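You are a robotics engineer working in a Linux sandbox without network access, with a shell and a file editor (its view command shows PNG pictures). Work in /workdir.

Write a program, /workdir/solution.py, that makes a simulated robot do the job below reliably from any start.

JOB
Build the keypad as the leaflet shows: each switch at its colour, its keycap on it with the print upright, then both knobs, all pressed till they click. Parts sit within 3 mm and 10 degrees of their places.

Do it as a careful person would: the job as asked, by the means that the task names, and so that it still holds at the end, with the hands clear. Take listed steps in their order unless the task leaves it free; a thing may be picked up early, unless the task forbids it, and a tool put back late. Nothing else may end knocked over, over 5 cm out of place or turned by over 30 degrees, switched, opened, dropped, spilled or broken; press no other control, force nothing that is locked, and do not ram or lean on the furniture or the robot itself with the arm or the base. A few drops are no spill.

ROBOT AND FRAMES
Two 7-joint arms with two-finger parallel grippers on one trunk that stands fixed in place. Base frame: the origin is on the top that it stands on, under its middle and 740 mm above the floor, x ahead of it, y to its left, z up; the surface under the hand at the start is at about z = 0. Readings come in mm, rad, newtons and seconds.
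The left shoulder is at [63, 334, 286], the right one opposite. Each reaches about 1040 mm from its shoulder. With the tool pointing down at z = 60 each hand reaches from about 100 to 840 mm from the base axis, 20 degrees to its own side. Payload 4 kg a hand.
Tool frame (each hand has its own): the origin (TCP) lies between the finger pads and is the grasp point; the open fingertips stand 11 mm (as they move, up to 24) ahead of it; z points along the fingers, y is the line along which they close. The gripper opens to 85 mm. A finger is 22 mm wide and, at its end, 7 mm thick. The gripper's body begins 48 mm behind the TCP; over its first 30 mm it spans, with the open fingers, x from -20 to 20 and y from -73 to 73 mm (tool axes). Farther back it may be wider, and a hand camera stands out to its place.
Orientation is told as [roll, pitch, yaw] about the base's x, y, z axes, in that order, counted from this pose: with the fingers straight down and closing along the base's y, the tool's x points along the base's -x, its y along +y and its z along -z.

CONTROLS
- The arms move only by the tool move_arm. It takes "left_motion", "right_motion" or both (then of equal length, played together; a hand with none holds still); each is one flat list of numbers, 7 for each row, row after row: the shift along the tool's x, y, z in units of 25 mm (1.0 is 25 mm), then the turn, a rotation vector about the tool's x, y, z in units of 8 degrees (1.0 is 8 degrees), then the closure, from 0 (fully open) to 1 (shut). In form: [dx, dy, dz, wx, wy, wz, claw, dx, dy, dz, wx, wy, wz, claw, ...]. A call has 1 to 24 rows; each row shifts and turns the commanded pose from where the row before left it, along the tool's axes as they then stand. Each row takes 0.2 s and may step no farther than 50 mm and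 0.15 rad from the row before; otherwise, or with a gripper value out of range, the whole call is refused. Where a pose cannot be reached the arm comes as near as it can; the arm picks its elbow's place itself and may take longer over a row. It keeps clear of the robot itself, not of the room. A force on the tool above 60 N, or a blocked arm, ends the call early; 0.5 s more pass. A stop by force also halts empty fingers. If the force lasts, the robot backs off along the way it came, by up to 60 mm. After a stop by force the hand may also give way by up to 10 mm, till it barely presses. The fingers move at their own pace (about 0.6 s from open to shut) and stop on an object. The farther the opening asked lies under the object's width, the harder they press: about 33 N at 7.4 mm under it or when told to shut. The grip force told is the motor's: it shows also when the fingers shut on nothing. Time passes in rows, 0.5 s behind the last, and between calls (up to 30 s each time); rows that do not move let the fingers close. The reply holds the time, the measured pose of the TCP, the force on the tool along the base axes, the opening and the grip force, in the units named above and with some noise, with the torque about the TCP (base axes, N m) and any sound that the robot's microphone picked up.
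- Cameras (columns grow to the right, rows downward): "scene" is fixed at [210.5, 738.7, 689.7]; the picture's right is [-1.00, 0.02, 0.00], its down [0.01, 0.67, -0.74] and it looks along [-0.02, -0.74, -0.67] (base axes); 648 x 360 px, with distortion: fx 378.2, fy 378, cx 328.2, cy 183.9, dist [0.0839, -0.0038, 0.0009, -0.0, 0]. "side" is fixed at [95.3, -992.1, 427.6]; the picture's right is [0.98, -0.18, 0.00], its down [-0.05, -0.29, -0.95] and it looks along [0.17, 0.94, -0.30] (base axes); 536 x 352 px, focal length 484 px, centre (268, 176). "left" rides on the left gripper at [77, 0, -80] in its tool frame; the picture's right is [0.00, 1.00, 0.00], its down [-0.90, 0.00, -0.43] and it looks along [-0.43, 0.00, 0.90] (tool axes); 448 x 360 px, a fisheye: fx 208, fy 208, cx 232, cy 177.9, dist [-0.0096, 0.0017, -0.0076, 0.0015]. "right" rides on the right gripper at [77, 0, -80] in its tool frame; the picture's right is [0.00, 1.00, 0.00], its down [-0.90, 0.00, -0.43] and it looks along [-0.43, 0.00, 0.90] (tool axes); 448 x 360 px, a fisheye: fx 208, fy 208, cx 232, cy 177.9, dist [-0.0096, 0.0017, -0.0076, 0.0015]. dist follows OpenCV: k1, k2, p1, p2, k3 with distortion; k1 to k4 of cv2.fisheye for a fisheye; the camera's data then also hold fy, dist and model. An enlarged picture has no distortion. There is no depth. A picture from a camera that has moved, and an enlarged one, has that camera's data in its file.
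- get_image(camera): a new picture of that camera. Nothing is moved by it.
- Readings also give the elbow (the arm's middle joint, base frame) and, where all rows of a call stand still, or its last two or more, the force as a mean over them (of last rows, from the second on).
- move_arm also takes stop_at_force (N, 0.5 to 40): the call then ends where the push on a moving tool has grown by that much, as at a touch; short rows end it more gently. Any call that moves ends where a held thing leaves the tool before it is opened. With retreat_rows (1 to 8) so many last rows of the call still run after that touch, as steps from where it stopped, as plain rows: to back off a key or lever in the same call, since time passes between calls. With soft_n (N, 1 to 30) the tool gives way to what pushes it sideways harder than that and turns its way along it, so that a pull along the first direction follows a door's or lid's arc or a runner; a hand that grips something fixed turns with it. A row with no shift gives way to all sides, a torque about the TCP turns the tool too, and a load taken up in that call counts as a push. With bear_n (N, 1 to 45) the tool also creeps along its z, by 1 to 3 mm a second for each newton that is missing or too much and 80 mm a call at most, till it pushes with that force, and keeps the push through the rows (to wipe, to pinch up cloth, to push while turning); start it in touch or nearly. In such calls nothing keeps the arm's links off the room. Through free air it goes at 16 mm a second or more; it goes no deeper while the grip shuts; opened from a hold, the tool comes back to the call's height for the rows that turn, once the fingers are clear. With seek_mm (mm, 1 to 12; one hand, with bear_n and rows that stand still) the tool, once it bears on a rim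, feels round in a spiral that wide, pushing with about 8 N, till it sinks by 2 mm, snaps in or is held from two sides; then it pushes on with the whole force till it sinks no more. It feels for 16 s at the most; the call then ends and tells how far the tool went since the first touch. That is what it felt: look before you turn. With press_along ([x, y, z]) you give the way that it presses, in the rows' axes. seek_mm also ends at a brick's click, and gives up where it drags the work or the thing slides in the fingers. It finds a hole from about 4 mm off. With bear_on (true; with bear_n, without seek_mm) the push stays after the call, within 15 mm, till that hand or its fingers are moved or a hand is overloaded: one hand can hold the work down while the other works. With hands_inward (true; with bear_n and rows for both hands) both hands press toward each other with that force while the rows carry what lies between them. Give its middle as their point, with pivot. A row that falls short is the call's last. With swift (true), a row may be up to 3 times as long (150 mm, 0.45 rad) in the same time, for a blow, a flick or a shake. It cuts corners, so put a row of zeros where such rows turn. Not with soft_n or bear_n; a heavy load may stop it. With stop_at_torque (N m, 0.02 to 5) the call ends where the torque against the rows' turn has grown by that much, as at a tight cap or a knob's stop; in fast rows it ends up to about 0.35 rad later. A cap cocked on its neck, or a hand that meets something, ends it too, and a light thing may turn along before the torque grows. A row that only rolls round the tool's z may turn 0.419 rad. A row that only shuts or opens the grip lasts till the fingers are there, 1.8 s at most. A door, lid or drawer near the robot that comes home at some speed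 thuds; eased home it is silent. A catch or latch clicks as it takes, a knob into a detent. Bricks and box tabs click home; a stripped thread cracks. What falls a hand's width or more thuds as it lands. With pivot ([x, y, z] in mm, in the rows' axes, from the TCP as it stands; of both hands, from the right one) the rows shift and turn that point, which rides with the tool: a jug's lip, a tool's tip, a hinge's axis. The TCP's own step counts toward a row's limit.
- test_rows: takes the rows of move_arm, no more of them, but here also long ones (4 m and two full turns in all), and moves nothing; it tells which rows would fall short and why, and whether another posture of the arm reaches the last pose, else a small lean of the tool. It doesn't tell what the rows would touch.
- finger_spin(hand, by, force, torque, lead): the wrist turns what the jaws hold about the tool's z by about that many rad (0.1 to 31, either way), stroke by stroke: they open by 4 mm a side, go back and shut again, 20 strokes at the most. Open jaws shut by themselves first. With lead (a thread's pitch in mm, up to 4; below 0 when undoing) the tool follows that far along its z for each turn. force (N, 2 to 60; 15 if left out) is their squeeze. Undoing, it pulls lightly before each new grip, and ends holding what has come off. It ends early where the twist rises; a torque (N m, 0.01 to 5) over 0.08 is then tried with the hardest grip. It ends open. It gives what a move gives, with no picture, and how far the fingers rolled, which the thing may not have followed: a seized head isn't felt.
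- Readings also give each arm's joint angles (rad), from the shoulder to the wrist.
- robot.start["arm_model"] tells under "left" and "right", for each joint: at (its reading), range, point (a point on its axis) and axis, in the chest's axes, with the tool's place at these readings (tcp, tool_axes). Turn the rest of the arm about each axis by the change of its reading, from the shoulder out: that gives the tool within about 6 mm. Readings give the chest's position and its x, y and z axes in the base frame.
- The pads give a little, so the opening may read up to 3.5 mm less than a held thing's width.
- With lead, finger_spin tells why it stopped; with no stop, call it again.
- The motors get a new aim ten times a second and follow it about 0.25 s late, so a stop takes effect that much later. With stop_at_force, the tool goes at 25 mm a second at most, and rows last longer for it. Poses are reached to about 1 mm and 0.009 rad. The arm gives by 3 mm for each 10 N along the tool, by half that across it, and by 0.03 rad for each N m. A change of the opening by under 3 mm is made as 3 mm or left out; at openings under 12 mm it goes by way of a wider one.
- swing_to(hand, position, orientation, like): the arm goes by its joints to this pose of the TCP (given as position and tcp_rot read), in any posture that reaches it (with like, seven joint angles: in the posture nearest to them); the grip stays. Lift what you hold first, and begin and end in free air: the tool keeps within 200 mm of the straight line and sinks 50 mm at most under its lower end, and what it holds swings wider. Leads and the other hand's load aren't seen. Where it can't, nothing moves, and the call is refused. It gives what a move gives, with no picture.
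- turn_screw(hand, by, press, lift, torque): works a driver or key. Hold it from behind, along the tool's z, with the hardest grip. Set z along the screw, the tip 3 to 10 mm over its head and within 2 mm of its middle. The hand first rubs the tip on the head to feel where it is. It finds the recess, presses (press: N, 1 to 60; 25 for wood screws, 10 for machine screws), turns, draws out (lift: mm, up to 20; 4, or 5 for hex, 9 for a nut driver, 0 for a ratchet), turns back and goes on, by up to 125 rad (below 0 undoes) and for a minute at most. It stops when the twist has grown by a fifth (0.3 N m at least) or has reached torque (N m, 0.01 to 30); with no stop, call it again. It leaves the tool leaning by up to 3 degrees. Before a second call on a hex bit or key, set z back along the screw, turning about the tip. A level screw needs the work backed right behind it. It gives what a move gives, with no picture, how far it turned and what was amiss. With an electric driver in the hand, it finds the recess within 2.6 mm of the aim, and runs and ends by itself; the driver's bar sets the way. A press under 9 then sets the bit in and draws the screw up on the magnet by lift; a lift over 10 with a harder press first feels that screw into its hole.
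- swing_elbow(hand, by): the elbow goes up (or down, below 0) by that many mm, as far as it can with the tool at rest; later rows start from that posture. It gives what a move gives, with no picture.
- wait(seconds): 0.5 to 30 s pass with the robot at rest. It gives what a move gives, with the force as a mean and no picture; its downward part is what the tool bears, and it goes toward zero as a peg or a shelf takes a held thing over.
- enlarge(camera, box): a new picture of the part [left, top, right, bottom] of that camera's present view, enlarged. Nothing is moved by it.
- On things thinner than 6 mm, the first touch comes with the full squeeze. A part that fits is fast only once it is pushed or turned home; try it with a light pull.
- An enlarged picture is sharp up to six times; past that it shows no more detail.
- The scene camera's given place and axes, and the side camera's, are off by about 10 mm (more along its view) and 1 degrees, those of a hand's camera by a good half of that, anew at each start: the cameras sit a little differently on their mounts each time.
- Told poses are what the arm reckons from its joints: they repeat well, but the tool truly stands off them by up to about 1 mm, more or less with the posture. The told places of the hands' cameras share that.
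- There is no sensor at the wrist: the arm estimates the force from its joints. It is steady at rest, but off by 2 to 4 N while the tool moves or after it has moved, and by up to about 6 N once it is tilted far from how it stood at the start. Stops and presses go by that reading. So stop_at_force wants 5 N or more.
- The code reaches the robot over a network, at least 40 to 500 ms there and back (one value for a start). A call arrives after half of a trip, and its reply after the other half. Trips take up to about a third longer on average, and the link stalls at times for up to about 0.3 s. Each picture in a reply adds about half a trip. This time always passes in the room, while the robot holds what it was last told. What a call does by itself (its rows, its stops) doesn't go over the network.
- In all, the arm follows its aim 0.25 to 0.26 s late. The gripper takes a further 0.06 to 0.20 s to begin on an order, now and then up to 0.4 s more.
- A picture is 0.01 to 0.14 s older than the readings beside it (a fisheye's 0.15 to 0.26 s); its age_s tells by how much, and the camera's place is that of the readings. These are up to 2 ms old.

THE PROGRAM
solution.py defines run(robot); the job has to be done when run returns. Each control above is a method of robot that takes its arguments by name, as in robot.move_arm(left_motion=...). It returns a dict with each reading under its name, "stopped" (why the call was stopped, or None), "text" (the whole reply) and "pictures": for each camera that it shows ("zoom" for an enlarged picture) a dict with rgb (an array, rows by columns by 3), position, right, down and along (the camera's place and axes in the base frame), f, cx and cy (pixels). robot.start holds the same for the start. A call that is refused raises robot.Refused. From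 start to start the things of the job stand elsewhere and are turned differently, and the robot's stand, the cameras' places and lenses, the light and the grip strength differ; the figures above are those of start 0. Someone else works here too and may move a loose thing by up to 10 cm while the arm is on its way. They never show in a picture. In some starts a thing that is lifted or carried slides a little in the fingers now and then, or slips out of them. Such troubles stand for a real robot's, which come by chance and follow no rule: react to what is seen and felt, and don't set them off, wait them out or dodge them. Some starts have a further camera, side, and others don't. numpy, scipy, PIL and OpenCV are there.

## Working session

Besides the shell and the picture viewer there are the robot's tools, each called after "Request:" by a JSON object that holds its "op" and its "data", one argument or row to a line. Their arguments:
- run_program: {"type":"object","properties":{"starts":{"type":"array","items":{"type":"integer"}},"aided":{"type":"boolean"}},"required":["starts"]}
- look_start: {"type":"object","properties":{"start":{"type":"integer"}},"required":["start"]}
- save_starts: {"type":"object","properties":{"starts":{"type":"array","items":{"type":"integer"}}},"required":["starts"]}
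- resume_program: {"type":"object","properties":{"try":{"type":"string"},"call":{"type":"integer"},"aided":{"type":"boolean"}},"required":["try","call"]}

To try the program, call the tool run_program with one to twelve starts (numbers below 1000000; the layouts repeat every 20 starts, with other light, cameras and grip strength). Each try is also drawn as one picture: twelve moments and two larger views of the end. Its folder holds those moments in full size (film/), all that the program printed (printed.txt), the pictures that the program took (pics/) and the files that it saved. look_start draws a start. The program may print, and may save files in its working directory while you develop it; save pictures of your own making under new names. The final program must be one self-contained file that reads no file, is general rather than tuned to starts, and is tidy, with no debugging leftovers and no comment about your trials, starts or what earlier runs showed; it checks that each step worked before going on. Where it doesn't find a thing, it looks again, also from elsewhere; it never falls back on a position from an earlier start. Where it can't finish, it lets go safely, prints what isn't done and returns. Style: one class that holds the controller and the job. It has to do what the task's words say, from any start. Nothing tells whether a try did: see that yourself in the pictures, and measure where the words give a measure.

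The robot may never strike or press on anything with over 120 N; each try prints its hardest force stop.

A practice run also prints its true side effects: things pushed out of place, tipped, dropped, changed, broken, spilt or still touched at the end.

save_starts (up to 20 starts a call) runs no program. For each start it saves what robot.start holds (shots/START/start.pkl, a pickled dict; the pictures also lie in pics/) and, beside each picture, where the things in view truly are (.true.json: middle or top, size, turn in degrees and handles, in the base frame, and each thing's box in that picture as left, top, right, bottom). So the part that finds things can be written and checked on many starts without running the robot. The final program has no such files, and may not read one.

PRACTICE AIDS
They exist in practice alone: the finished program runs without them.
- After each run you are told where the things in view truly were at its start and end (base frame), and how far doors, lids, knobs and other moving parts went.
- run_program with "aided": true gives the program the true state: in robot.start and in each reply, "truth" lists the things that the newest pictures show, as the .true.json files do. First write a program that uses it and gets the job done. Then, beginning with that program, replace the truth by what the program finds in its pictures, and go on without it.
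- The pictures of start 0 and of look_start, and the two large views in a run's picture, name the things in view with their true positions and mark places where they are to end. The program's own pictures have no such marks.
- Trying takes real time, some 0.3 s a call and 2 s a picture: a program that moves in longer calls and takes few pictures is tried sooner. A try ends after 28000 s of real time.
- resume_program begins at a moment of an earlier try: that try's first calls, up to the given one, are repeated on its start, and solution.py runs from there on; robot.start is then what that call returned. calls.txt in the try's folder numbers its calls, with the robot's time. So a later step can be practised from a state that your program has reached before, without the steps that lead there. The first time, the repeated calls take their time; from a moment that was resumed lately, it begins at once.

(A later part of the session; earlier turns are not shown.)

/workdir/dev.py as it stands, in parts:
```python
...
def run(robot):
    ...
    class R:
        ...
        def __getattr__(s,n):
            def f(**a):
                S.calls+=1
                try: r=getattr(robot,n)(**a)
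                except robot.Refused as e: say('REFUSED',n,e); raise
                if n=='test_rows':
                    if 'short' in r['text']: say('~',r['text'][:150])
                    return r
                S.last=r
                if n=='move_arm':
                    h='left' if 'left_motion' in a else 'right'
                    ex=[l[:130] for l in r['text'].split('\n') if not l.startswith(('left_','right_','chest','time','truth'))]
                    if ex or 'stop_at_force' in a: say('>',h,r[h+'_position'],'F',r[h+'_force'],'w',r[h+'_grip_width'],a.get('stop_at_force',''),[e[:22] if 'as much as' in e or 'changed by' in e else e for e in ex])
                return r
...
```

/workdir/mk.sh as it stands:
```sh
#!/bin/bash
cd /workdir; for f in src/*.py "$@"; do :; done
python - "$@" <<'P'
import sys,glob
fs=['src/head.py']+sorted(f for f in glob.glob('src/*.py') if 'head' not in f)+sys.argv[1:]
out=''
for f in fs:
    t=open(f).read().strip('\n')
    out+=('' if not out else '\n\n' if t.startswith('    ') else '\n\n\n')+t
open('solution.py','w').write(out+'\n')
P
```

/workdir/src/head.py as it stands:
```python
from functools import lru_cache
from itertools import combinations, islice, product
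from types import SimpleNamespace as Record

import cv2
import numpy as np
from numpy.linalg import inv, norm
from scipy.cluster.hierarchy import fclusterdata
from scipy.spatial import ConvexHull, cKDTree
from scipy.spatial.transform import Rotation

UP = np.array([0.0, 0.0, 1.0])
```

View /workdir/runs/011_start4/film.png

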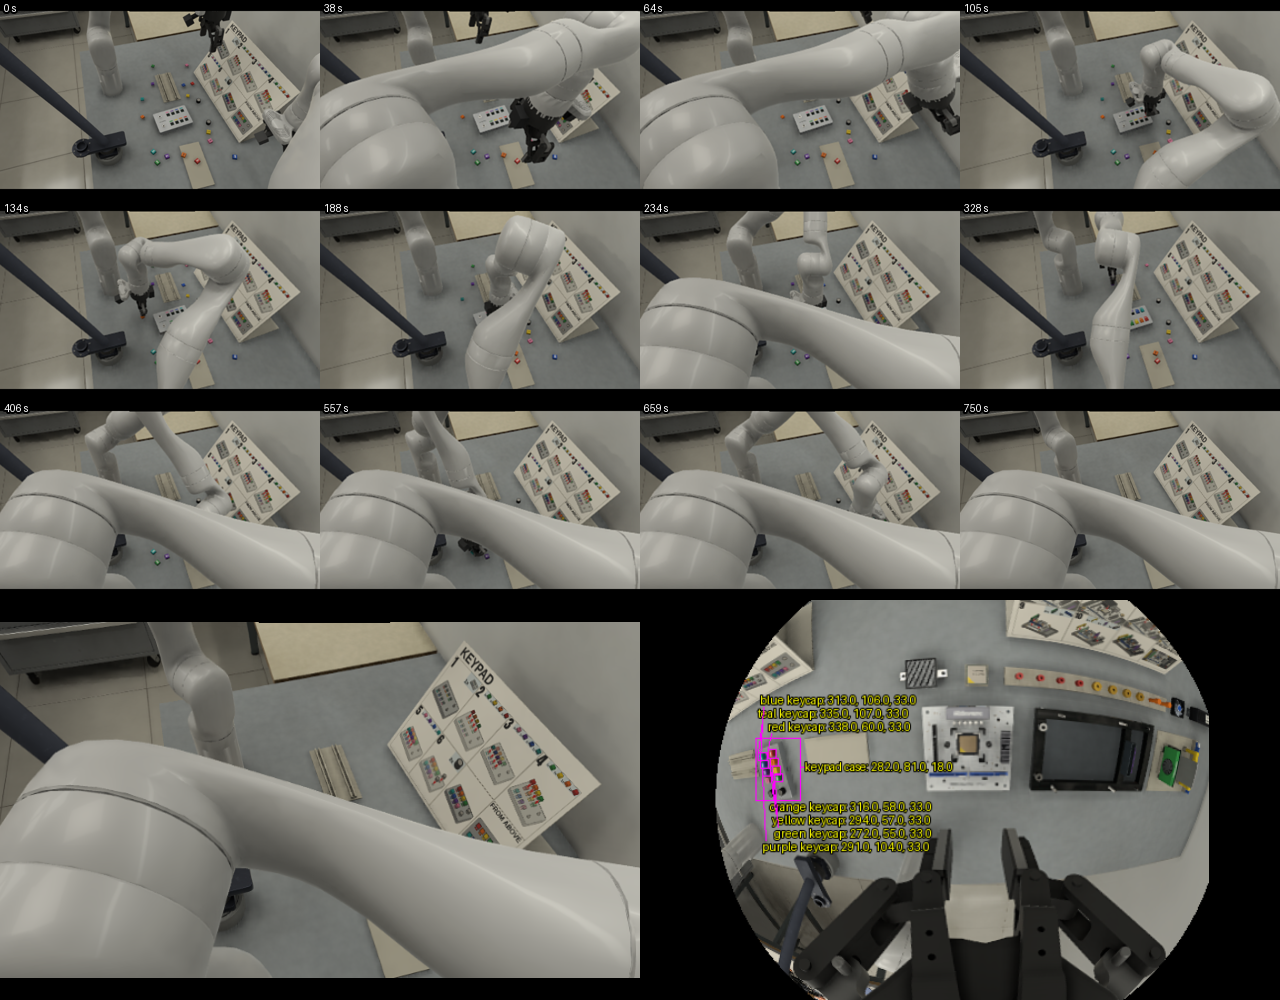

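```bash
cd /workdir && wc -l runs/011_start4/log.txt && head -62 runs/011_start4/log.txt | cut -c1-190; echo ...; tail -28 runs/011_start4/log.txt | cut -c1-190
```

```text
699 runs/011_start4/log.txt
   1  > right [494.4, -225.8, 370.2] F [-0.5, -0.4, 0.3] w 85.3  ["right joints allow a turn about the tool's z of: [6.109, -0.873]"]
   3  > right [259.9, -210.5, 380.8] F [-0.5, -0.7, -0.2] w 85.3  ["right joints allow a turn about the tool's z of: [2.793, -3.316]"]
   4  > right [249.9, -210.1, 380.8] F [0.6, -0.9, -1.6] w 85.3  ["right joints allow a turn about the tool's z of: [2.618, -3.316]"]
   5  > left [427.7, 167.5, 370.1] F [0.9, -1.0, -1.4] w 85.3  ["left joints allow a turn about the tool's z of: [0.524, -5.76]"]
   7  > left [257.3, 208.5, 381.2] F [0.6, -0.2, 0.4] w 85.3  ["left joints allow a turn about the tool's z of: [3.316, -2.793]"]
   8  > left [250.0, 210.7, 381.8] F [1.4, -0.9, 0.5] w 85.3  ["left joints allow a turn about the tool's z of: [3.316, -2.618]"]
  10  > left [249.4, 79.7, 381.2] F [-0.1, 0.3, 0.9] w 85.3  ["left joints allow a turn about the tool's z of: [5.061, -2.269]"]
  14  > left [484.2, 79.5, 412.9] F [0.9, 0.1, -1.0] w 85.3  ["left joints allow a turn about the tool's z of: [4.538, -2.094]"]
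  16  . find_mount (array([ 7.5,  5.7,  8.3,  0.4,  0.1, -1.1]), 0.8)
  18  > left [250.1, 210.0, 381.4] F [0.9, -0.8, 0.6] w 85.3  ["left joints allow a turn about the tool's z of: [3.316, -2.618]"]
  20  > right [249.5, -80.1, 380.8] F [-0.2, 1.1, 0.7] w 85.3  ["right joints allow a turn about the tool's z of: [2.269, -5.061]"]
  24  > right [484.3, -80.1, 412.8] F [-0.3, -0.2, 2.5] w 85.3  ["right joints allow a turn about the tool's z of: [2.094, -4.538]"]
  26  . find_mount (array([ -5.3,  -0.4, -11. ,   0.4,   0.2,   0.4]), 0.82)
  28  > right [249.5, -209.5, 381.4] F [-1.6, -0.5, 0.3] w 85.3  ["right joints allow a turn about the tool's z of: [2.618, -3.316]"]
  28  survey ((210 -15) (80 -15) (80 30) (210 30))
  30   > left [250.0, 209.7, 381.6] F [1.1, -0.6, 0.3] w 85.3  ["left joints allow a turn about the tool's z of: [3.316, -2.618]"]
  38   > left [249.7, 79.6, 381.5] F [0.6, 0.3, 1.0] w 85.3  ["left joints allow a turn about the tool's z of: [5.061, -2.269]"]
  46   > left [484.7, 79.9, 411.9] F [0.0, -0.3, -0.7] w 85.3  ["left joints allow a turn about the tool's z of: [4.538, -2.094]"]
  54   > left [484.0, 210.2, 411.8] F [-0.1, -0.1, -1.8] w 85.3  ["left joints allow a turn about the tool's z of: [3.491, -2.618]"]
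  62   > right [249.8, -209.4, 381.3] F [-1.5, -0.5, 0.2] w 85.3  ["right joints allow a turn about the tool's z of: [2.618, -3.316]"]
  70   > right [249.8, -79.6, 381.6] F [-0.1, -0.5, 0.2] w 85.3  ["right joints allow a turn about the tool's z of: [2.269, -5.061]"]
  78   > right [484.5, -79.5, 412.2] F [-1.3, -1.7, 1.2] w 85.3  ["right joints allow a turn about the tool's z of: [2.094, -4.538]"]
  86   > right [485.0, -210.0, 411.3] F [1.4, -1.4, 1.0] w 85.3  ["right joints allow a turn about the tool's z of: [2.618, -3.491]"]
  92   . fit_case ([ 283.9   79.8    2.2    0.4    1.7 -175.4] 0.67)
  92  = survey -> True
  92  fit red-switch
  94   > left [329.7, 440.4, 371.0] F [0.4, -1.1, 0.7] w 85.3  ["left joints allow a turn about the tool's z of: [2.618, -3.316]"]
  95   > right [485.1, -209.2, 411.6] F [0.4, -1.0, 0.2] w 29.5  ["right joints allow a turn about the tool's z of: [2.618, -3.491]"]
  97   > right [236.0, -68.7, 91.5] F [1.2, 0.0, 0.1] w 29.5  ["right joints allow a turn about the tool's z of: [3.142, -5.411]"]
  99   > right [322.7, -123.6, 71.9] F [-1.1, 0.9, 0.3] w 29.5  ["right joints allow a turn about the tool's z of: [3.665, -5.061]"]
 100   . identify (keycap [ 321.4 -123.7    6.4   -0.    -0.    25.3] 0.94)
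 100   . print_upright 0.68
 100   = inspect red@[ 321. -124.    9.] keycap T0 -> True
 102   > right [334.7, 279.5, 85.6] F [-0.4, 0.9, -0.8] w 29.5  ["right joints allow a turn about the tool's z of: [2.618, -5.061]"]
 104   > right [424.1, 230.4, 67.0] F [0.6, 0.5, -1.6] w 29.5  ["right joints allow a turn about the tool's z of: [2.793, -4.887]"]
 105   . identify (switch [436.2 251.4   0.8   0.    0.   13.8] 0.89)
 105   = inspect red@[436. 251.  10.] switch T0 -> True
 107   > right [291.2, 280.8, 87.8] F [1.2, 1.0, -0.8] w 29.5  ["right joints allow a turn about the tool's z of: [2.618, -5.236]"]
 109   > right [380.5, 232.5, 66.9] F [-0.2, 1.4, -0.5] w 29.5  ["right joints allow a turn about the tool's z of: [2.793, -5.061]"]
 110   . identify (switch [391.4 254.3   0.6  -0.    0.   12.3] 0.89)
 110   = inspect blue@[391. 254.   9.] switch T0 -> True
 112   = choose red@[436. 251.  10.] switch T0 red-switch -> PLAN right red lean0 yaw-166 open26 cost0.0 held[   0.     0.    34.8   -0.  -180.     0. ] spin180 tiltNone goal[339.  58.  50.]
 112   take PLAN right red lean0 yaw-166 open26 cost0.0 held[   0.     0.    34.8   -0.  -180.     0. ] spin180 tiltNone goal[339.  58.  50.]
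 113    > right [380.2, 232.9, 67.2] F [-0.2, 1.4, -0.4] w 25.6  ["right joints allow a turn about the tool's z of: [2.793, -5.061]"]
 114    ~ right hand would fall short: row 6 (row 6: joint 4 at its end (1 is at the shoulder); short by 15.0 mm and 0.419 rad; another posture of the arm reach
 115    ~ right hand would fall short: row 6 (row 6: joint 4 at its end (1 is at the shoulder); short by 24.0 mm and 0.209 rad; another posture of the arm reach
 116    ~ right hand would fall short: row 5, 6, 7 (row 5: joint 7 at its end (1 is at the shoulder); short by 24.0 mm and 0.593 rad; another posture of the arm
 117    ~ right hand would fall short: row 5, 6, 7 (row 5: joint 7 at its end (1 is at the shoulder); short by 59.0 mm and 0.454 rad; another posture of the arm
 119    > right [478.2, 214.4, 102.2] F [0.8, -0.7, -1.4] w 25.6  ["right joints allow a turn about the tool's z of: [5.061, -1.222]"]
 120    > right [486.9, 212.5, 102.5] F [-0.5, 1.0, 0.2] w 25.6  ["right joints allow a turn about the tool's z of: [5.411, -0.873]"]
 123    > right [435.8, 251.6, 57.6] F [0.0, 0.6, 0.5] w 25.6  ["right joints allow a turn about the tool's z of: [5.236, -1.047]"]
 125    > right [437.5, 251.1, 50.1] F [-0.4, 0.3, -1.4] w 25.6  ["right joints allow a turn about the tool's z of: [5.236, -1.047]"]
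 126    > right [437.3, 251.8, 34.2] F [0.8, 1.5, 2.7] w 25.6 7 ["right joints allow a turn about the tool's z of: [5.236, -1.047]"]
 126    = feel right [ 436.7  251.6   34.5   22.1 -178.6   -0. ] -> 0.69
 127    > right [437.3, 251.9, 34.4] F [2.3, -0.1, 1.2] w 13.7  ["right joints allow a turn about the tool's z of: [5.236, -1.047]"]
 128    = seen_in_hand right -> ([   0.6    0.1   34.9   -0.1 -179.4   -0.6] 0.84)
 129    > right [436.7, 251.8, 65.1] F [-0.4, 1.0, -1.2] w 13.7  ["right joints allow a turn about the tool's z of: [5.236, -0.873]"]
 129   = take -> True
 129   insert right red-switch 180
 131    > right [339.8, 58.1, 89.7] F [-0.4, 0.3, -1.1] w 13.7  ["right joints allow a turn about the tool's z of: [6.283, -1.745]"]
 132    . fit_case ([ 283.8   80.     0.4   -0.1    0.9 -175.5] 0.95)
 133    > right [341.0, 58.4, 63.8] F [-1.3, 0.3, -0.6] w 13.7  ["right joints allow a turn about the tool's z of: [6.283, -1.745]"]
...
 706   = choose black@[429. 148.   8.] knob T0 black-knob -> PLAN left black lean0 yaw-92 open30 cost0.0 held[ -0.    0.   29.3  -0.  180.   -0. ] spin270 tiltNone goal[231. 101.  54.]
 706   take PLAN left black lean0 yaw-92 open30 cost0.0 held[ -0.    0.   29.3  -0.  180.   -0. ] spin270 tiltNone goal[231. 101.  54.]
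 708    > left [431.1, 218.4, 96.9] F [-0.6, -1.1, 0.2] w 28.8  ["left joints allow a turn about the tool's z of: [2.793, -5.585]"]
 711    > left [428.2, 147.7, 50.9] F [1.8, 0.4, 1.0] w 28.8  ["left joints allow a turn about the tool's z of: [2.967, -5.236]"]
 713    > left [429.2, 147.6, 44.5] F [0.1, -0.7, 1.4] w 28.8  ["left joints allow a turn about the tool's z of: [2.967, -5.236]"]
 714    > left [429.0, 147.3, 29.3] F [0.5, -0.8, 1.3] w 28.8 7 ["left joints allow a turn about the tool's z of: [2.967, -5.236]"]
 714    = feel left [ 428.6  147.8   29.8 -125.6  128.9    0. ] -> 0.86
 715    > left [429.1, 147.3, 29.4] F [0.7, -0.9, 1.6] w 20.2  ["left joints allow a turn about the tool's z of: [2.967, -5.236]"]
 716    = seen_in_hand left -> ([ -0.5   0.   29.1  -0.  179.5  -0. ] 0.82)
 717    > left [428.9, 147.7, 59.9] F [0.2, -0.4, -0.5] w 20.2  ["left joints allow a turn about the tool's z of: [2.967, -5.236]"]
 717   = take -> True
 717   insert left black-knob 270
 719    > left [230.6, 101.0, 93.8] F [0.9, -0.1, -0.2] w 20.2  ["left joints allow a turn about the tool's z of: [3.84, -4.712]"]
 720    . fit_case ([ 282.9   81.4   -0.2   -0.1    0.4 -175.7] 0.82)
 721    > left [231.6, 101.3, 71.4] F [0.4, -1.1, 1.1] w 20.2  ["left joints allow a turn about the tool's z of: [3.84, -4.887]"]
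 722    . fit_case ([ 282.8   81.4   -0.4   -0.2    0.1 -175.7] 0.77)
 723    = seen_in_hand left -> ([ -0.5  -0.   29.1  -0.  179.4   0.3] 0.84)
 724    > left [230.7, 101.3, 66.6] F [0.0, -1.1, -0.9] w 20.2  ["left joints allow a turn about the tool's z of: [3.84, -4.887]"]
 725    > left [230.8, 100.9, 55.5] F [1.4, -0.6, 0.9] w 20.2 7 ["left joints allow a turn about the tool's z of: [3.84, -4.887]", 'stopped in row 14 (lef']
 725    = feel left [ 231.3  101.    51.1  131.9 -122.4   -0.2] 7 1.00 -> 4.41
 726    > left [231.3, 101.0, 54.4] F [0.7, -1.2, -3.9] w 20.2 25 ["left joints allow a turn about the tool's z of: [3.84, -4.887]", 'heard: snap', 'stopped in row 10 (lef']
 726    = feel left [ 231.3  101.    41.1  131.9 -122.4   -0.2] 25 1.00 -> 13.28
 727    > left [231.4, 101.1, 55.3] F [0.0, -0.8, 1.7] w 28.8  ["left joints allow a turn about the tool's z of: [3.84, -4.887]"]
 728    > left [231.2, 100.5, 81.3] F [0.6, -0.7, 0.0] w 28.8  ["left joints allow a turn about the tool's z of: [3.84, -4.887]"]
 728   = insert -> True
 729   = is_in left black-knob -> True
 729  = fit -> True
 731  > left [328.5, 440.6, 371.4] F [0.9, -0.6, 0.0] w 28.8  ["left joints allow a turn about the tool's z of: [2.618, -3.491]"]
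```

```bash
cd /workdir && sed -i "s/'time','truth'))\]/'time','truth','left j','right j'))]/" dev.py && ./mk.sh dev.py && cat > sm.py <<'P'
import sys,re,glob
# one line per step: counts of sub-steps and anything unusual
for d in sys.argv[1:]:
    L=open(d+'/log.txt').read().split('\n'); out=[]; cur=None; steps=[]
    for l in L:
        b=l[5:].strip()
        if b.startswith('fit '): cur=dict(name=b[4:],start=l[:4].strip(),ev=''); steps.append(cur)
        if cur is None: continue
        e=''
        if b.startswith('= inspect'): e='i' if b.endswith('True') else 'I!'
        elif b.startswith('= choose') and b.endswith('None'): e='C!'
        elif b.startswith('take '): e=b.split()[2][0].upper()+('' if 'lean0 ' in b else re.search(r'lean(\d+)',b)[1])
        elif b.startswith('= take') and b.endswith('False'): e='T!'
        elif b.startswith('put_down'): e='P'
        elif b.startswith('survey'): e='S!'
        elif b.startswith('search_case'): e='SC!'
        elif b.startswith('press_with'): e='tips!'
        elif b.startswith('= insert') and b.endswith('False'): e='IN!'
        elif b.startswith('= is_in') and b.endswith('False'): e='ISIN!'
        elif b.startswith('= fit') and b.endswith('False'): e='FAIL!'
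        elif b.startswith('= feel') and ' 7 1.00 ' in b: e='d%.1f'%(float(b.split()[-1])-2.5)
        elif b.startswith('>'):
            m=re.search(r" (\S*) \[('|\")",b)
            if 'snap' in b: e='*'+(m[1] if m else '')
            rest=[x for x in re.findall(r"""['"]([a-z][^'"]*)""",b) if not x.startswith(('heard: snap','stopped in row','left j','right j','s z of')) or len(x)>24 and x.startswith('stopped')]
            if rest: e+='{'+rest[0][:70]+'}'
        elif b.startswith(('REFUSED','Traceback')): e=b[:80]
        if e: cur['ev']+=' '+e
    print('==',d,'short',sum('~' in l[:12] for l in L),open(d+'/printed.txt').read().strip()[-200:])
    plain=[s for s in steps if re.fullmatch(r'( i)+ [LR] d\S+ \*\d+',s['ev'])]
    print('   plain:',' '.join(''.join(s['ev'].split()[-3:]).replace('*25','') for s in plain))
    for s in steps:
        if s not in plain: print('  ',s['start'],s['name'],s['ev'])
P
python sm.py runs/011_start4
```

```text
== runs/011_start4 short 7 undone [] calls 731 real 667
   plain: Rd0.6 Rd1.0 Ld0.7 Rd1.4 Rd1.7 Rd1.7 Ld2.1 Ld0.5 Ld0.7 Ld0.4 Ld0.3 Ld1.2*40 Ld-0.2 Ld0.6 Ld1.4 Ld1.8 Ld1.9
   92 red-switch  i i i R d3.9 d0.7 *25
```

Request:
{"op": "run_program", "data": {
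  "starts": [0,1,2,12,17,5],
  "aided": true
}}

```text
start 0: the program ran to its end; ended at 1295 s after 1196 calls; force stops 0; side effects: none; picture: runs/012_start0/film.png
truly, at the start (base frame, mm): keypad case middle [179.0, 17.0, 18.0], turned 132.0 degrees; red key switch middle [409.0, 281.0, 12.0], turned -5.0 degrees; red keycap middle [369.0, -166.0, 5.0], turned -146.0 degrees; orange key switch middle [200.0, 183.0, 9.0], turned -46.0 degrees; orange keycap middle [162.0, -178.0, 5.0], turned -53.0 degrees; yellow key switch middle [297.0, 121.0, 9.0], turned -67.0 degrees; yellow keycap middle [287.0, -114.0, 11.0], turned -84.0 degrees; green key switch middle [96.0, 246.0, 9.0], turned 20.0 degrees; green keycap middle [270.0, -250.0, 11.0], turned -154.0 degrees; teal key switch middle [295.0, 171.0, 9.0], turned -23.0 degrees; teal keycap middle [212.0, -118.0, 8.0], turned 46.0 degrees; blue key switch middle [408.0, 82.0, 9.0], turned 167.0 degrees; blue keycap middle [175.0, -294.0, 5.0], turned 145.0 degrees; purple key switch middle [175.0, 232.0, 9.0], turned -37.0 degrees; purple keycap middle [243.0, -202.0, 11.0], turned -2.0 degrees; pink key switch middle [383.0, 378.0, 9.0], turned 23.0 degrees
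truly, at the end (base frame, mm): keypad case middle [179.0, 17.0, 18.0], turned 132.0 degrees; red key switch middle [196.0, -40.0, 23.0], turned -48.0 degrees; red keycap middle [391.0, -90.0, 8.0], turned -90.0 degrees; orange key switch middle [182.0, -23.0, 23.0], turned -48.0 degrees; orange keycap middle [182.0, -23.0, 33.0], turned 132.0 degrees; yellow key switch middle [167.0, -7.0, 23.0], turned -48.0 degrees; yellow keycap middle [167.0, -7.0, 33.0], turned 133.0 degrees; green key switch middle [152.0, 9.0, 23.0], turned 42.0 degrees; green keycap middle [152.0, 9.0, 33.0], turned 132.0 degrees; teal key switch middle [232.0, -7.0, 23.0], turned -48.0 degrees; teal keycap middle [232.0, -7.0, 33.0], turned 132.0 degrees; blue key switch middle [217.0, 9.0, 23.0], turned 132.0 degrees; blue keycap middle [217.0, 9.0, 33.0], turned 132.0 degrees; purple key switch middle [202.0, 25.0, 23.0], turned -48.0 degrees; purple keycap middle [202.0, 25.0, 33.0], turned 132.0 degrees; pink key switch middle [187.0, 41.0, 23.0], turned 43.0 degrees
undone ['red-keycap'] calls 1196 real 1073

start 1: the program ran to its end; ended at 1297 s after 1320 calls; force stops 0; side effects: none; picture: runs/012_start1/film.png
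truly, at the start (base frame, mm): keypad case middle [133.0, 134.0, 18.0], turned -57.0 degrees; red key switch middle [425.0, 358.0, 9.0], turned -93.0 degrees; red keycap middle [360.0, -46.0, 10.0], turned 58.0 degrees; orange key switch middle [261.0, 275.0, 9.0], turned 110.0 degrees; orange keycap middle [293.0, 42.0, 11.0], turned -4.0 degrees; yellow key switch middle [261.0, 226.0, 9.0], turned -159.0 degrees; yellow keycap middle [328.0, 183.0, 5.0], turned 81.0 degrees; green key switch middle [190.0, 520.0, 9.0], turned -25.0 degrees; green keycap middle [283.0, -70.0, 10.0], turned -60.0 degrees; teal key switch middle [296.0, 302.0, 8.0], turned 34.0 degrees; teal keycap middle [293.0, 86.0, 11.0], turned -95.0 degrees; blue key switch middle [236.0, 402.0, 9.0], turned -6.0 degrees; blue keycap middle [443.0, -88.0, 5.0], turned 138.0 degrees; purple key switch middle [245.0, 477.0, 9.0], turned 142.0 degrees; purple keycap middle [194.0, -36.0, 5.0], turned -62.0 degrees; pink key switch middle [457.0, 555.0, 9.0], turned -165.0 degrees
truly, at the end (base frame, mm): keypad case middle [132.0, 132.0, 18.0], turned -56.0 degrees; red key switch middle [122.0, 191.0, 23.0], turned -146.0 degrees; red keycap middle [122.0, 191.0, 33.0], turned -56.0 degrees; orange key switch middle [135.0, 173.0, 23.0], turned 124.0 degrees; orange keycap middle [135.0, 173.0, 33.0], turned -56.0 degrees; yellow key switch middle [147.0, 154.0, 23.0], turned -146.0 degrees; yellow keycap middle [147.0, 154.0, 33.0], turned -56.0 degrees; green key switch middle [159.0, 136.0, 23.0], turned -56.0 degrees; green keycap middle [159.0, 136.0, 33.0], turned -56.0 degrees; teal key switch middle [83.0, 164.0, 23.0], turned -146.0 degrees; teal keycap middle [83.0, 164.0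, 33.0], turned -56.0 degrees; blue key switch middle [95.0, 146.0, 23.0], turned 34.0 degrees; blue keycap middle [95.0, 146.0, 33.0], turned -56.0 degrees; purple key switch middle [107.0, 128.0, 23.0], turned 124.0 degrees; purple keycap middle [107.0, 128.0, 33.0], turned -56.0 degrees; pink key switch middle [120.0, 109.0, 23.0], turned -56.0 degrees
undone ['black-knob'] calls 1320 real 1101

start 2: the program ran to its end; ended at 1617 s after 1854 calls; force stops 0; side effects: none; picture: runs/012_start2/film.png
truly, at the start (base frame, mm): keypad case middle [216.0, 222.0, 18.0], turned -71.0 degrees; red key switch middle [237.0, 430.0, 18.0], turned -103.0 degrees; red keycap middle [249.0, 7.0, 11.0], turned 60.0 degrees; orange key switch middle [136.0, 409.0, 9.0], turned 86.0 degrees; orange keycap middle [47.0, 117.0, 5.0], turned -92.0 degrees; yellow key switch middle [237.0, 354.0, 18.0], turned -90.0 degrees; yellow keycap middle [318.0, 223.0, 5.0], turned 73.0 degrees; green key switch middle [64.0, 410.0, 9.0], turned 162.0 degrees; green keycap middle [164.0, -113.0, 5.0], turned 165.0 degrees; teal key switch middle [113.0, 251.0, 9.0], turned 95.0 degrees; teal keycap middle [32.0, 161.0, 5.0], turned 30.0 degrees; blue key switch middle [292.0, 389.0, 8.0], turned -154.0 degrees; blue keycap middle [286.0, -61.0, 5.0], turned 111.0 degrees; purple key switch middle [150.0, 540.0, 9.0], turned 103.0 degrees; purple keycap middle [112.0, 4.0, 5.0], turned -113.0 degrees; pink key switch middle [300.0, 441.0, 9.0], turned 153.0 degrees
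truly, at the end (base frame, mm): keypad case middle [216.0, 222.0, 18.0], turned -71.0 degrees; red key switch middle [405.0, 132.0, 8.0], turned 167.0 degrees; red keycap middle [249.0, 7.0, 11.0], turned 60.0 degrees; orange key switch middle [229.0, 260.0, 23.0], turned -161.0 degrees; orange keycap middle [229.0, 260.0, 33.0], turned -71.0 degrees; yellow key switch middle [236.0, 240.0, 23.0], turned -71.0 degrees; yellow keycap middle [236.0, 240.0, 33.0], turned -71.0 degrees; green key switch middle [243.0, 219.0, 23.0], turned -71.0 degrees; green keycap middle [435.0, -166.0, 5.0], turned 180.0 degrees; teal key switch middle [177.0, 266.0, 23.0], turned -161.0 degrees; teal keycap middle [177.0, 266.0, 33.0], turned -71.0 degrees; blue key switch middle [184.0, 245.0, 23.0], turned -71.0 degrees; blue keycap middle [184.0, 245.0, 33.0], turned -71.0 degrees; purple key switch middle [191.0, 224.0, 23.0], turned 19.0 degrees; purple keycap middle [191.0, 224.0, 33.0], turned -71.0 degrees; pink key switch middle [198.0, 203.0, 23.0], turned -161.0 degrees
undone ['red-switch', 'red-keycap', 'green-keycap'] calls 1854 real 1391

start 12: the program ran to its end; ended at 1076 s after 1226 calls; force stops 0; side effects: none; picture: runs/012_start12/film.png
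truly, at the start (base frame, mm): keypad case middle [150.0, 112.0, 18.0], turned 174.0 degrees; red key switch middle [287.0, 342.0, 18.0], turned -90.0 degrees; red keycap middle [314.0, -126.0, 11.0], turned -72.0 degrees; orange key switch middle [189.0, 309.0, 9.0], turned -5.0 degrees; orange keycap middle [277.0, 44.0, 5.0], turned 108.0 degrees; yellow key switch middle [311.0, 174.0, 9.0], turned -40.0 degrees; yellow keycap middle [307.0, -32.0, 11.0], turned -147.0 degrees; green key switch middle [187.0, 394.0, 8.0], turned -62.0 degrees; green keycap middle [90.0, -53.0, 5.0], turned -153.0 degrees; teal key switch middle [193.0, 205.0, 9.0], turned -27.0 degrees; teal keycap middle [94.0, -13.0, 5.0], turned 131.0 degrees; blue key switch middle [320.0, 267.0, 8.0], turned 79.0 degrees; blue keycap middle [329.0, -196.0, 9.0], turned 13.0 degrees; purple key switch middle [266.0, 324.0, 12.0], turned 163.0 degrees; purple keycap middle [150.0, -49.0, 5.0], turned -123.0 degrees; pink key switch middle [397.0, 339.0, 9.0], turned -147.0 degrees
truly, at the end (base frame, mm): keypad case middle [149.0, 110.0, 18.0], turned 173.0 degrees; red key switch middle [199.0, 79.0, 23.0], turned -97.0 degrees; red keycap middle [199.0, 79.0, 33.0], turned 173.0 degrees; orange key switch middle [177.0, 81.0, 23.0], turned -7.0 degrees; orange keycap middle [177.0, 81.0, 33.0], turned 173.0 degrees; yellow key switch middle [156.0, 84.0, 23.0], turned -7.0 degrees; yellow keycap middle [156.0, 84.0, 33.0], turned 173.0 degrees; green key switch middle [134.0, 87.0, 23.0], turned -7.0 degrees; green keycap middle [90.0, -53.0, 5.0], turned -153.0 degrees; teal key switch middle [205.0, 126.0, 23.0], turned -7.0 degrees; teal keycap middle [94.0, -13.0, 5.0], turned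 131.0 degrees; blue key switch middle [183.0, 129.0, 23.0], turned -97.0 degrees; blue keycap middle [183.0, 129.0, 33.0], turned 173.0 degrees; purple key switch middle [161.0, 132.0, 23.0], turned 173.0 degrees; purple keycap middle [161.0, 132.0, 33.0], turned 173.0 degrees; pink key switch middle [140.0, 134.0, 23.0], turned -97.0 degrees
undone ['green-keycap', 'teal-keycap'] calls 1226 real 981

start 17: the program ran to its end; ended at 1091 s after 837 calls; force stops 0; side effects: none; picture: runs/012_start17/film.png
truly, at the start (base frame, mm): keypad case middle [270.0, 108.0, 18.0], turned -76.0 degrees; red key switch middle [372.0, 319.0, 18.0], turned -94.0 degrees; red keycap middle [384.0, -127.0, 8.0], turned -88.0 degrees; orange key switch middle [123.0, 288.0, 9.0], turned -37.0 degrees; orange keycap middle [134.0, -4.0, 5.0], turned -130.0 degrees; yellow key switch middle [367.0, 232.0, 18.0], turned -94.0 degrees; yellow keycap middle [355.0, -41.0, 11.0], turned -82.0 degrees; green key switch middle [274.0, 379.0, 9.0], turned -8.0 degrees; green keycap middle [255.0, -144.0, 5.0], turned 29.0 degrees; teal key switch middle [162.0, 231.0, 9.0], turned -104.0 degrees; teal keycap middle [161.0, 59.0, 5.0], turned 54.0 degrees; blue key switch middle [370.0, 275.0, 18.0], turned -94.0 degrees; blue keycap middle [360.0, -173.0, 11.0], turned -84.0 degrees; purple key switch middle [290.0, 367.0, 8.0], turned -114.0 degrees; purple keycap middle [314.0, -130.0, 11.0], turned 0.0 degrees; pink key switch middle [437.0, 413.0, 9.0], turned -3.0 degrees
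truly, at the end (base frame, mm): keypad case middle [269.0, 108.0, 18.0], turned -75.0 degrees; red key switch middle [280.0, 167.0, 23.0], turned -76.0 degrees; red keycap middle [280.0, 167.0, 33.0], turned -75.0 degrees; orange key switch middle [285.0, 145.0, 23.0], turned -75.0 degrees; orange keycap middle [285.0, 145.0, 33.0], turned -75.0 degrees; yellow key switch middle [291.0, 124.0, 23.0], turned -75.0 degrees; yellow keycap middle [291.0, 124.0, 33.0], turned -75.0 degrees; green key switch middle [296.0, 103.0, 23.0], turned 15.0 degrees; green keycap middle [296.0, 103.0, 33.0], turned -75.0 degrees; teal key switch middle [233.0, 155.0, 23.0], turned -76.0 degrees; teal keycap middle [233.0, 155.0, 33.0], turned -76.0 degrees; blue key switch middle [239.0, 133.0, 23.0], turned -75.0 degrees; blue keycap middle [239.0, 133.0, 33.0], turned -75.0 degrees; purple key switch middle [244.0, 112.0, 23.0], turned -165.0 degrees; purple keycap middle [244.0, 112.0, 33.0], turned -76.0 degrees; pink key switch middle [250.0, 91.0, 23.0], turned 15.0 degrees
undone [] calls 837 real 877

start 5: the program ran to its end; ended at 968 s after 920 calls; force stops 0; side effects: none; picture: runs/012_start5/film.png
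truly, at the start (base frame, mm): keypad case middle [482.0, -4.0, 18.0], turned 6.0 degrees; red key switch middle [266.0, 53.0, 18.0], turned 8.0 degrees; red keycap middle [753.0, 42.0, 11.0], turned -2.0 degrees; orange key switch middle [271.0, -102.0, 9.0], turned 128.0 degrees; orange keycap middle [550.0, -163.0, 5.0], turned 63.0 degrees; yellow key switch middle [353.0, 65.0, 18.0], turned 8.0 degrees; yellow keycap middle [595.0, -46.0, 5.0], turned -127.0 degrees; green key switch middle [100.0, 25.0, 9.0], turned -158.0 degrees; green keycap middle [789.0, -34.0, 8.0], turned -123.0 degrees; teal key switch middle [407.0, -117.0, 9.0], turned -103.0 degrees; teal keycap middle [482.0, -150.0, 5.0], turned -93.0 degrees; blue key switch middle [317.0, 41.0, 12.0], turned -161.0 degrees; blue keycap middle [797.0, 38.0, 11.0], turned -1.0 degrees; purple key switch middle [381.0, -165.0, 9.0], turned 40.0 degrees; purple keycap middle [612.0, -182.0, 5.0], turned -112.0 degrees; pink key switch middle [206.0, 62.0, 13.0], turned 156.0 degrees
truly, at the end (base frame, mm): keypad case middle [481.0, -3.0, 18.0], turned 6.0 degrees; red key switch middle [425.0, 16.0, 23.0], turned 6.0 degrees; red keycap middle [425.0, 16.0, 33.0], turned 6.0 degrees; orange key switch middle [447.0, 18.0, 23.0], turned 96.0 degrees; orange keycap middle [447.0, 18.0, 33.0], turned 6.0 degrees; yellow key switch middle [469.0, 21.0, 23.0], turned 6.0 degrees; yellow keycap middle [469.0, 21.0, 33.0], turned 6.0 degrees; green key switch middle [490.0, 23.0, 23.0], turned -174.0 degrees; green keycap middle [490.0, 23.0, 33.0], turned 6.0 degrees; teal key switch middle [430.0, -32.0, 23.0], turned -84.0 degrees; teal keycap middle [430.0, -32.0, 33.0], turned 6.0 degrees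; blue key switch middle [452.0, -29.0, 23.0], turned 96.0 degrees; blue keycap middle [452.0, -29.0, 33.0], turned 6.0 degrees; purple key switch middle [473.0, -27.0, 23.0], turned 6.0 degrees; purple keycap middle [473.0, -27.0, 33.0], turned 6.0 degrees; pink key switch middle [495.0, -25.0, 23.0], turned -174.0 degrees
undone [] calls 920 real 862
```

```bash
cd /workdir; cp -r src src_v1; python sm.py runs/012_start{0,1,2,12,17,5} | cut -c1-330
```

```text
== runs/012_start0 short 11 undone ['red-keycap'] calls 1196 real 1073
   plain: Rd0.4 Rd1.2 Rd1.4 Rd1.0 Rd0.9 Ld0.8 Ld0.7 Rd0.4 Ld1.0*40 Ld0.6 Ld0.6 Ld0.5
   91 red-switch  i i L P i L30 P i L d1.9 *25
   251 green-switch  i R15 T! i R45 P i R d0.8 *25
   464 red-keycap  i L {stopped in row 12 (left hand): the held thing left the tool; the comma} IN! i L30 P i L P i L P i L P i L P i L P i L P i L P i L P i L P i L P FAIL!
   869 teal-keycap  i L15 IN! P i L d0.8 *25
   933 blue-keycap  i L {stopped in row 11 (left hand): the held thing left the tool; the comma} IN! i L36 P i L d1.0 *25
   1055 pink-keycap  i R IN! P i L d1.1 *40
== runs/012_start1 short 150 undone ['black-knob'] calls 1320 real 1101
   plain: Rd1.3 Rd1.4 Rd0.5 Rd0.4 Rd0.5 Rd1.1 Rd0.7 Rd0.5 Rd2.1*40
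   92 red-switch  i I! I! I! I! I! S! i i R37 d1.4 *25
   347 green-switch  i i L15 P i R d1.3 *25
   413 teal-switch  i i L30 P i L30 P i L37 P i R d1.5 *25
   526 blue-switch  i L15 P i R d1.0 *25
   586 purple-switch  i i L15 P i R d0.9 *25
   652 pink-switch  i i L P i R d0.8 *25
   719 red-keycap  i R27 d0.6 *25
   817 green-keycap  i L28 P i R d0.7 *25
   1043 black-knob  S! i C! C! FAIL!
== runs/012_start2 short 146 undone ['red-switch', 'red-keycap', 'green-keycap'] calls 1854 real 1391
   plain: Rd1.7 Rd2.2 Rd1.8 Rd2.6 Rd0.5 Rd1.6
   92 red-switch  i i L15 P i R {stopped in row 10 (right hand): the held thing left the tool; the comm} IN! i I! I! I! I! S! i C! C! FAIL!
   299 orange-switch  i L30 P i R d1.5 *25
   399 green-switch  i L30 P i R d0.7 *25
   461 teal-switch  i R30 P i R {stopped in row 1 (right hand): the held thing left the tool; the comma} T! i R30 P i R15 P {stopped in row 9 (right hand): the held thing left the tool; the comma} I! i S! i i R15 P i R45 P i R d1.6 *25
   719 blue-switch  i i R15 P i i L15 P i L30 P i R34 d1.8 *25
   865 purple-switch  i i L15 P i R d-0.1 *25
   935 pink-switch  i L P i R d2.1 *25
   1069 green-keycap  i L P i R IN! P i R P i R P i R P i R P i R P i R P i R P i R P i R P i R P FAIL!
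   1459 teal-keycap  I! S! i R d2.7 *25
   1646 purple-keycap  i L15 P i R d2.1 *25
   1780 black-knob  i L P i R d2.3 *25
== runs/012_start12 short 8 undone ['green-keycap', 'teal-keycap'] calls 1226 real 981
   plain: Rd-0.9 Rd-0.7 Rd1.3 Rd0.6 Rd1.1 Rd1.0 Rd1.6 Rd1.7 Rd0.5 Rd1.0*40
   210 green-switch  i R30 P i R30 P i R37 d1.7 *25
   329 blue-switch  i R30 T! i L30 P i L30 P i R d1.4 *25
   434 purple-switch  i R P i R P i R P i R {right hand out of reach, approached as far as the arm can: row 9 (row } P i R P i R P i R d0.9 *25
   616 pink-switch  i L P i R d0.3 *25
   777 green-keycap  I! S! I! S! I! FAIL!
   929 teal-keycap  I! S! i I! C! C! FAIL!
   1015 blue-keycap  i R29 {stopped in row 22 (right hand): the held thing left the tool; the comm} IN! i R d0.4 *25
   1070 purple-keycap  i R P i R d0.1 *25
== runs/012_start17 short 6 undone [] calls 837 real 877
   plain: Ld1.0 Rd1.2 Rd1.4 Ld1.8 Ld1.5 Ld0.8 Ld1.4 Ld0.6 Ld0.3 Ld1.0 Ld1.2 Ld1.5 Ld0.3
   131 orange-switch  i R30 P i R d1.0 *25
   230 green-switch  i i L15 P i L d0.3 *25
   361 purple-switch  i R45 P i R d1.5 *25
   459 red-keycap  i L15 P i L d1.0 *25
   518 orange-keycap  i L P i L d-0.6 *25
== runs/012_start5 short 3 undone [] calls 920 real 862
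   plain: Ld1.1 Ld1.1 Ld1.0 Ld2.0
   195 green-switch  i L15 P i L d1.5 *25
   286 blue-switch  i L P i L30 P {the left upper arm leant on something, up to 28 N} {the left upper arm leant on something, up to 29 N} {the left upper arm leant on something, up to 57 N} {the left upper arm leant on something, up to 65 N} {the left upper arm leant on something, up to 45 N} {the left upper arm leant on somethi
   413 purple-switch  {hardest press of base, trunk or arm so far: 70 N} {hardest press of base, trunk or arm so far: 70 N} {hardest press of base, trunk or arm so far: 70 N} i L {hardest press of base, trunk or arm so far: 70 N} {hardest press of base, trunk or arm so far: 70 N} {hardest press of base, trunk or arm so far: 70 N
   446 pink-switch  {hardest press of base, trunk or arm so far: 70 N} {hardest press of base, trunk or arm so far: 70 N} {hardest press of base, trunk or arm so far: 70 N} i L {hardest press of base, trunk or arm so far: 70 N} {hardest press of base, trunk or arm so far: 70 N} {hardest press of base, trunk or arm so far: 70 N} 
   479 red-keycap  {hardest press of base, trunk or arm so far: 70 N} {hardest press of base, trunk or arm so far: 70 N} {hardest press of base, trunk or arm so far: 70 N} i {hardest press of base, trunk or arm so far: 70 N} {hardest press of base, trunk or arm so far: 70 N} i L15 {hardest press of base, trunk or arm so far: 70 
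   541 orange-keycap  {hardest press of base, trunk or arm so far: 70 N} {hardest press of base, trunk or arm so far: 70 N} {hardest press of base, trunk or arm so far: 70 N} i L {hardest press of base, trunk or arm so far: 70 N} {hardest press of base, trunk or arm so far: 70 N} {hardest press of base, trunk or arm so far: 70 N
   574 yellow-keycap  {hardest press of base, trunk or arm so far: 70 N} {hardest press of base, trunk or arm so far: 70 N} {hardest press of base, trunk or arm so far: 70 N} i L {hardest press of base, trunk or arm so far: 70 N} {hardest press of base, trunk or arm so far: 70 N} {hardest press of base, trunk or arm so far: 70 N
   607 green-keycap  {hardest press of base, trunk or arm so far: 70 N} {hardest press of base, trunk or arm so far: 70 N} {hardest press of base, trunk or arm so far: 70 N} i {hardest press of base, trunk or arm so far: 70 N} {hardest press of base, trunk or arm so far: 70 N} R30 {hardest press of base, trunk or arm so far: 70 
   669 teal-keycap  {hardest press of base, trunk or arm so far: 70 N} {hardest press of base, trunk or arm so far: 70 N} {hardest press of base, trunk or arm so far: 70 N} i R {hardest press of base, trunk or arm so far: 70 N} {hardest press of base, trunk or arm so far: 70 N} {hardest press of base, trunk or arm so far: 70 N} 
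   702 blue-keycap  {hardest press of base, trunk or arm so far: 70 N} {hardest press of base, trunk or arm so far: 70 N} {hardest press of base, trunk or arm so far: 70 N} i {hardest press of base, trunk or arm so far: 70 N} L15 {hardest press of base, trunk or arm so far: 70 N} {hardest press of base, trunk or arm so far: 70 N
   762 purple-keycap  {hardest press of base, trunk or arm so far: 70 N} {hardest press of base, trunk or arm so far: 70 N} {hardest press of base, trunk or arm so far: 70 N} i {hardest press of base, trunk or arm so far: 70 N} R {hardest press of base, trunk or arm so far: 70 N} {hardest press of base, trunk or arm so far: 70 N
   796 pink-keycap  {hardest press of base, trunk or arm so far: 70 N} {hardest press of base, trunk or arm so far: 70 N} {hardest press of base, trunk or arm so far: 70 N} i R {hardest press of base, trunk or arm so far: 70 N} {hardest press of base, trunk or arm so far: 70 N} {hardest press of base, trunk or arm so far: 70 N} 
   833 black-knob  {hardest press of base, trunk or arm so far: 70 N} {hardest press of base, trunk or arm so far: 70 N} {hardest press of base, trunk or arm so far: 70 N} i R {hardest press of base, trunk or arm so far: 70 N} {hardest press of base, trunk or arm so far: 70 N} {hardest press of base, trunk or arm so far: 70 N} {
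   875 black-knob  {hardest press of base, trunk or arm so far: 70 N} {hardest press of base, trunk or arm so far: 70 N} i {hardest press of base, trunk or arm so far: 70 N} L {hardest press of base, trunk or arm so far: 70 N} {hardest press of base, trunk or arm so far: 70 N} {hardest press of base, trunk or arm so far: 70 N} {
```

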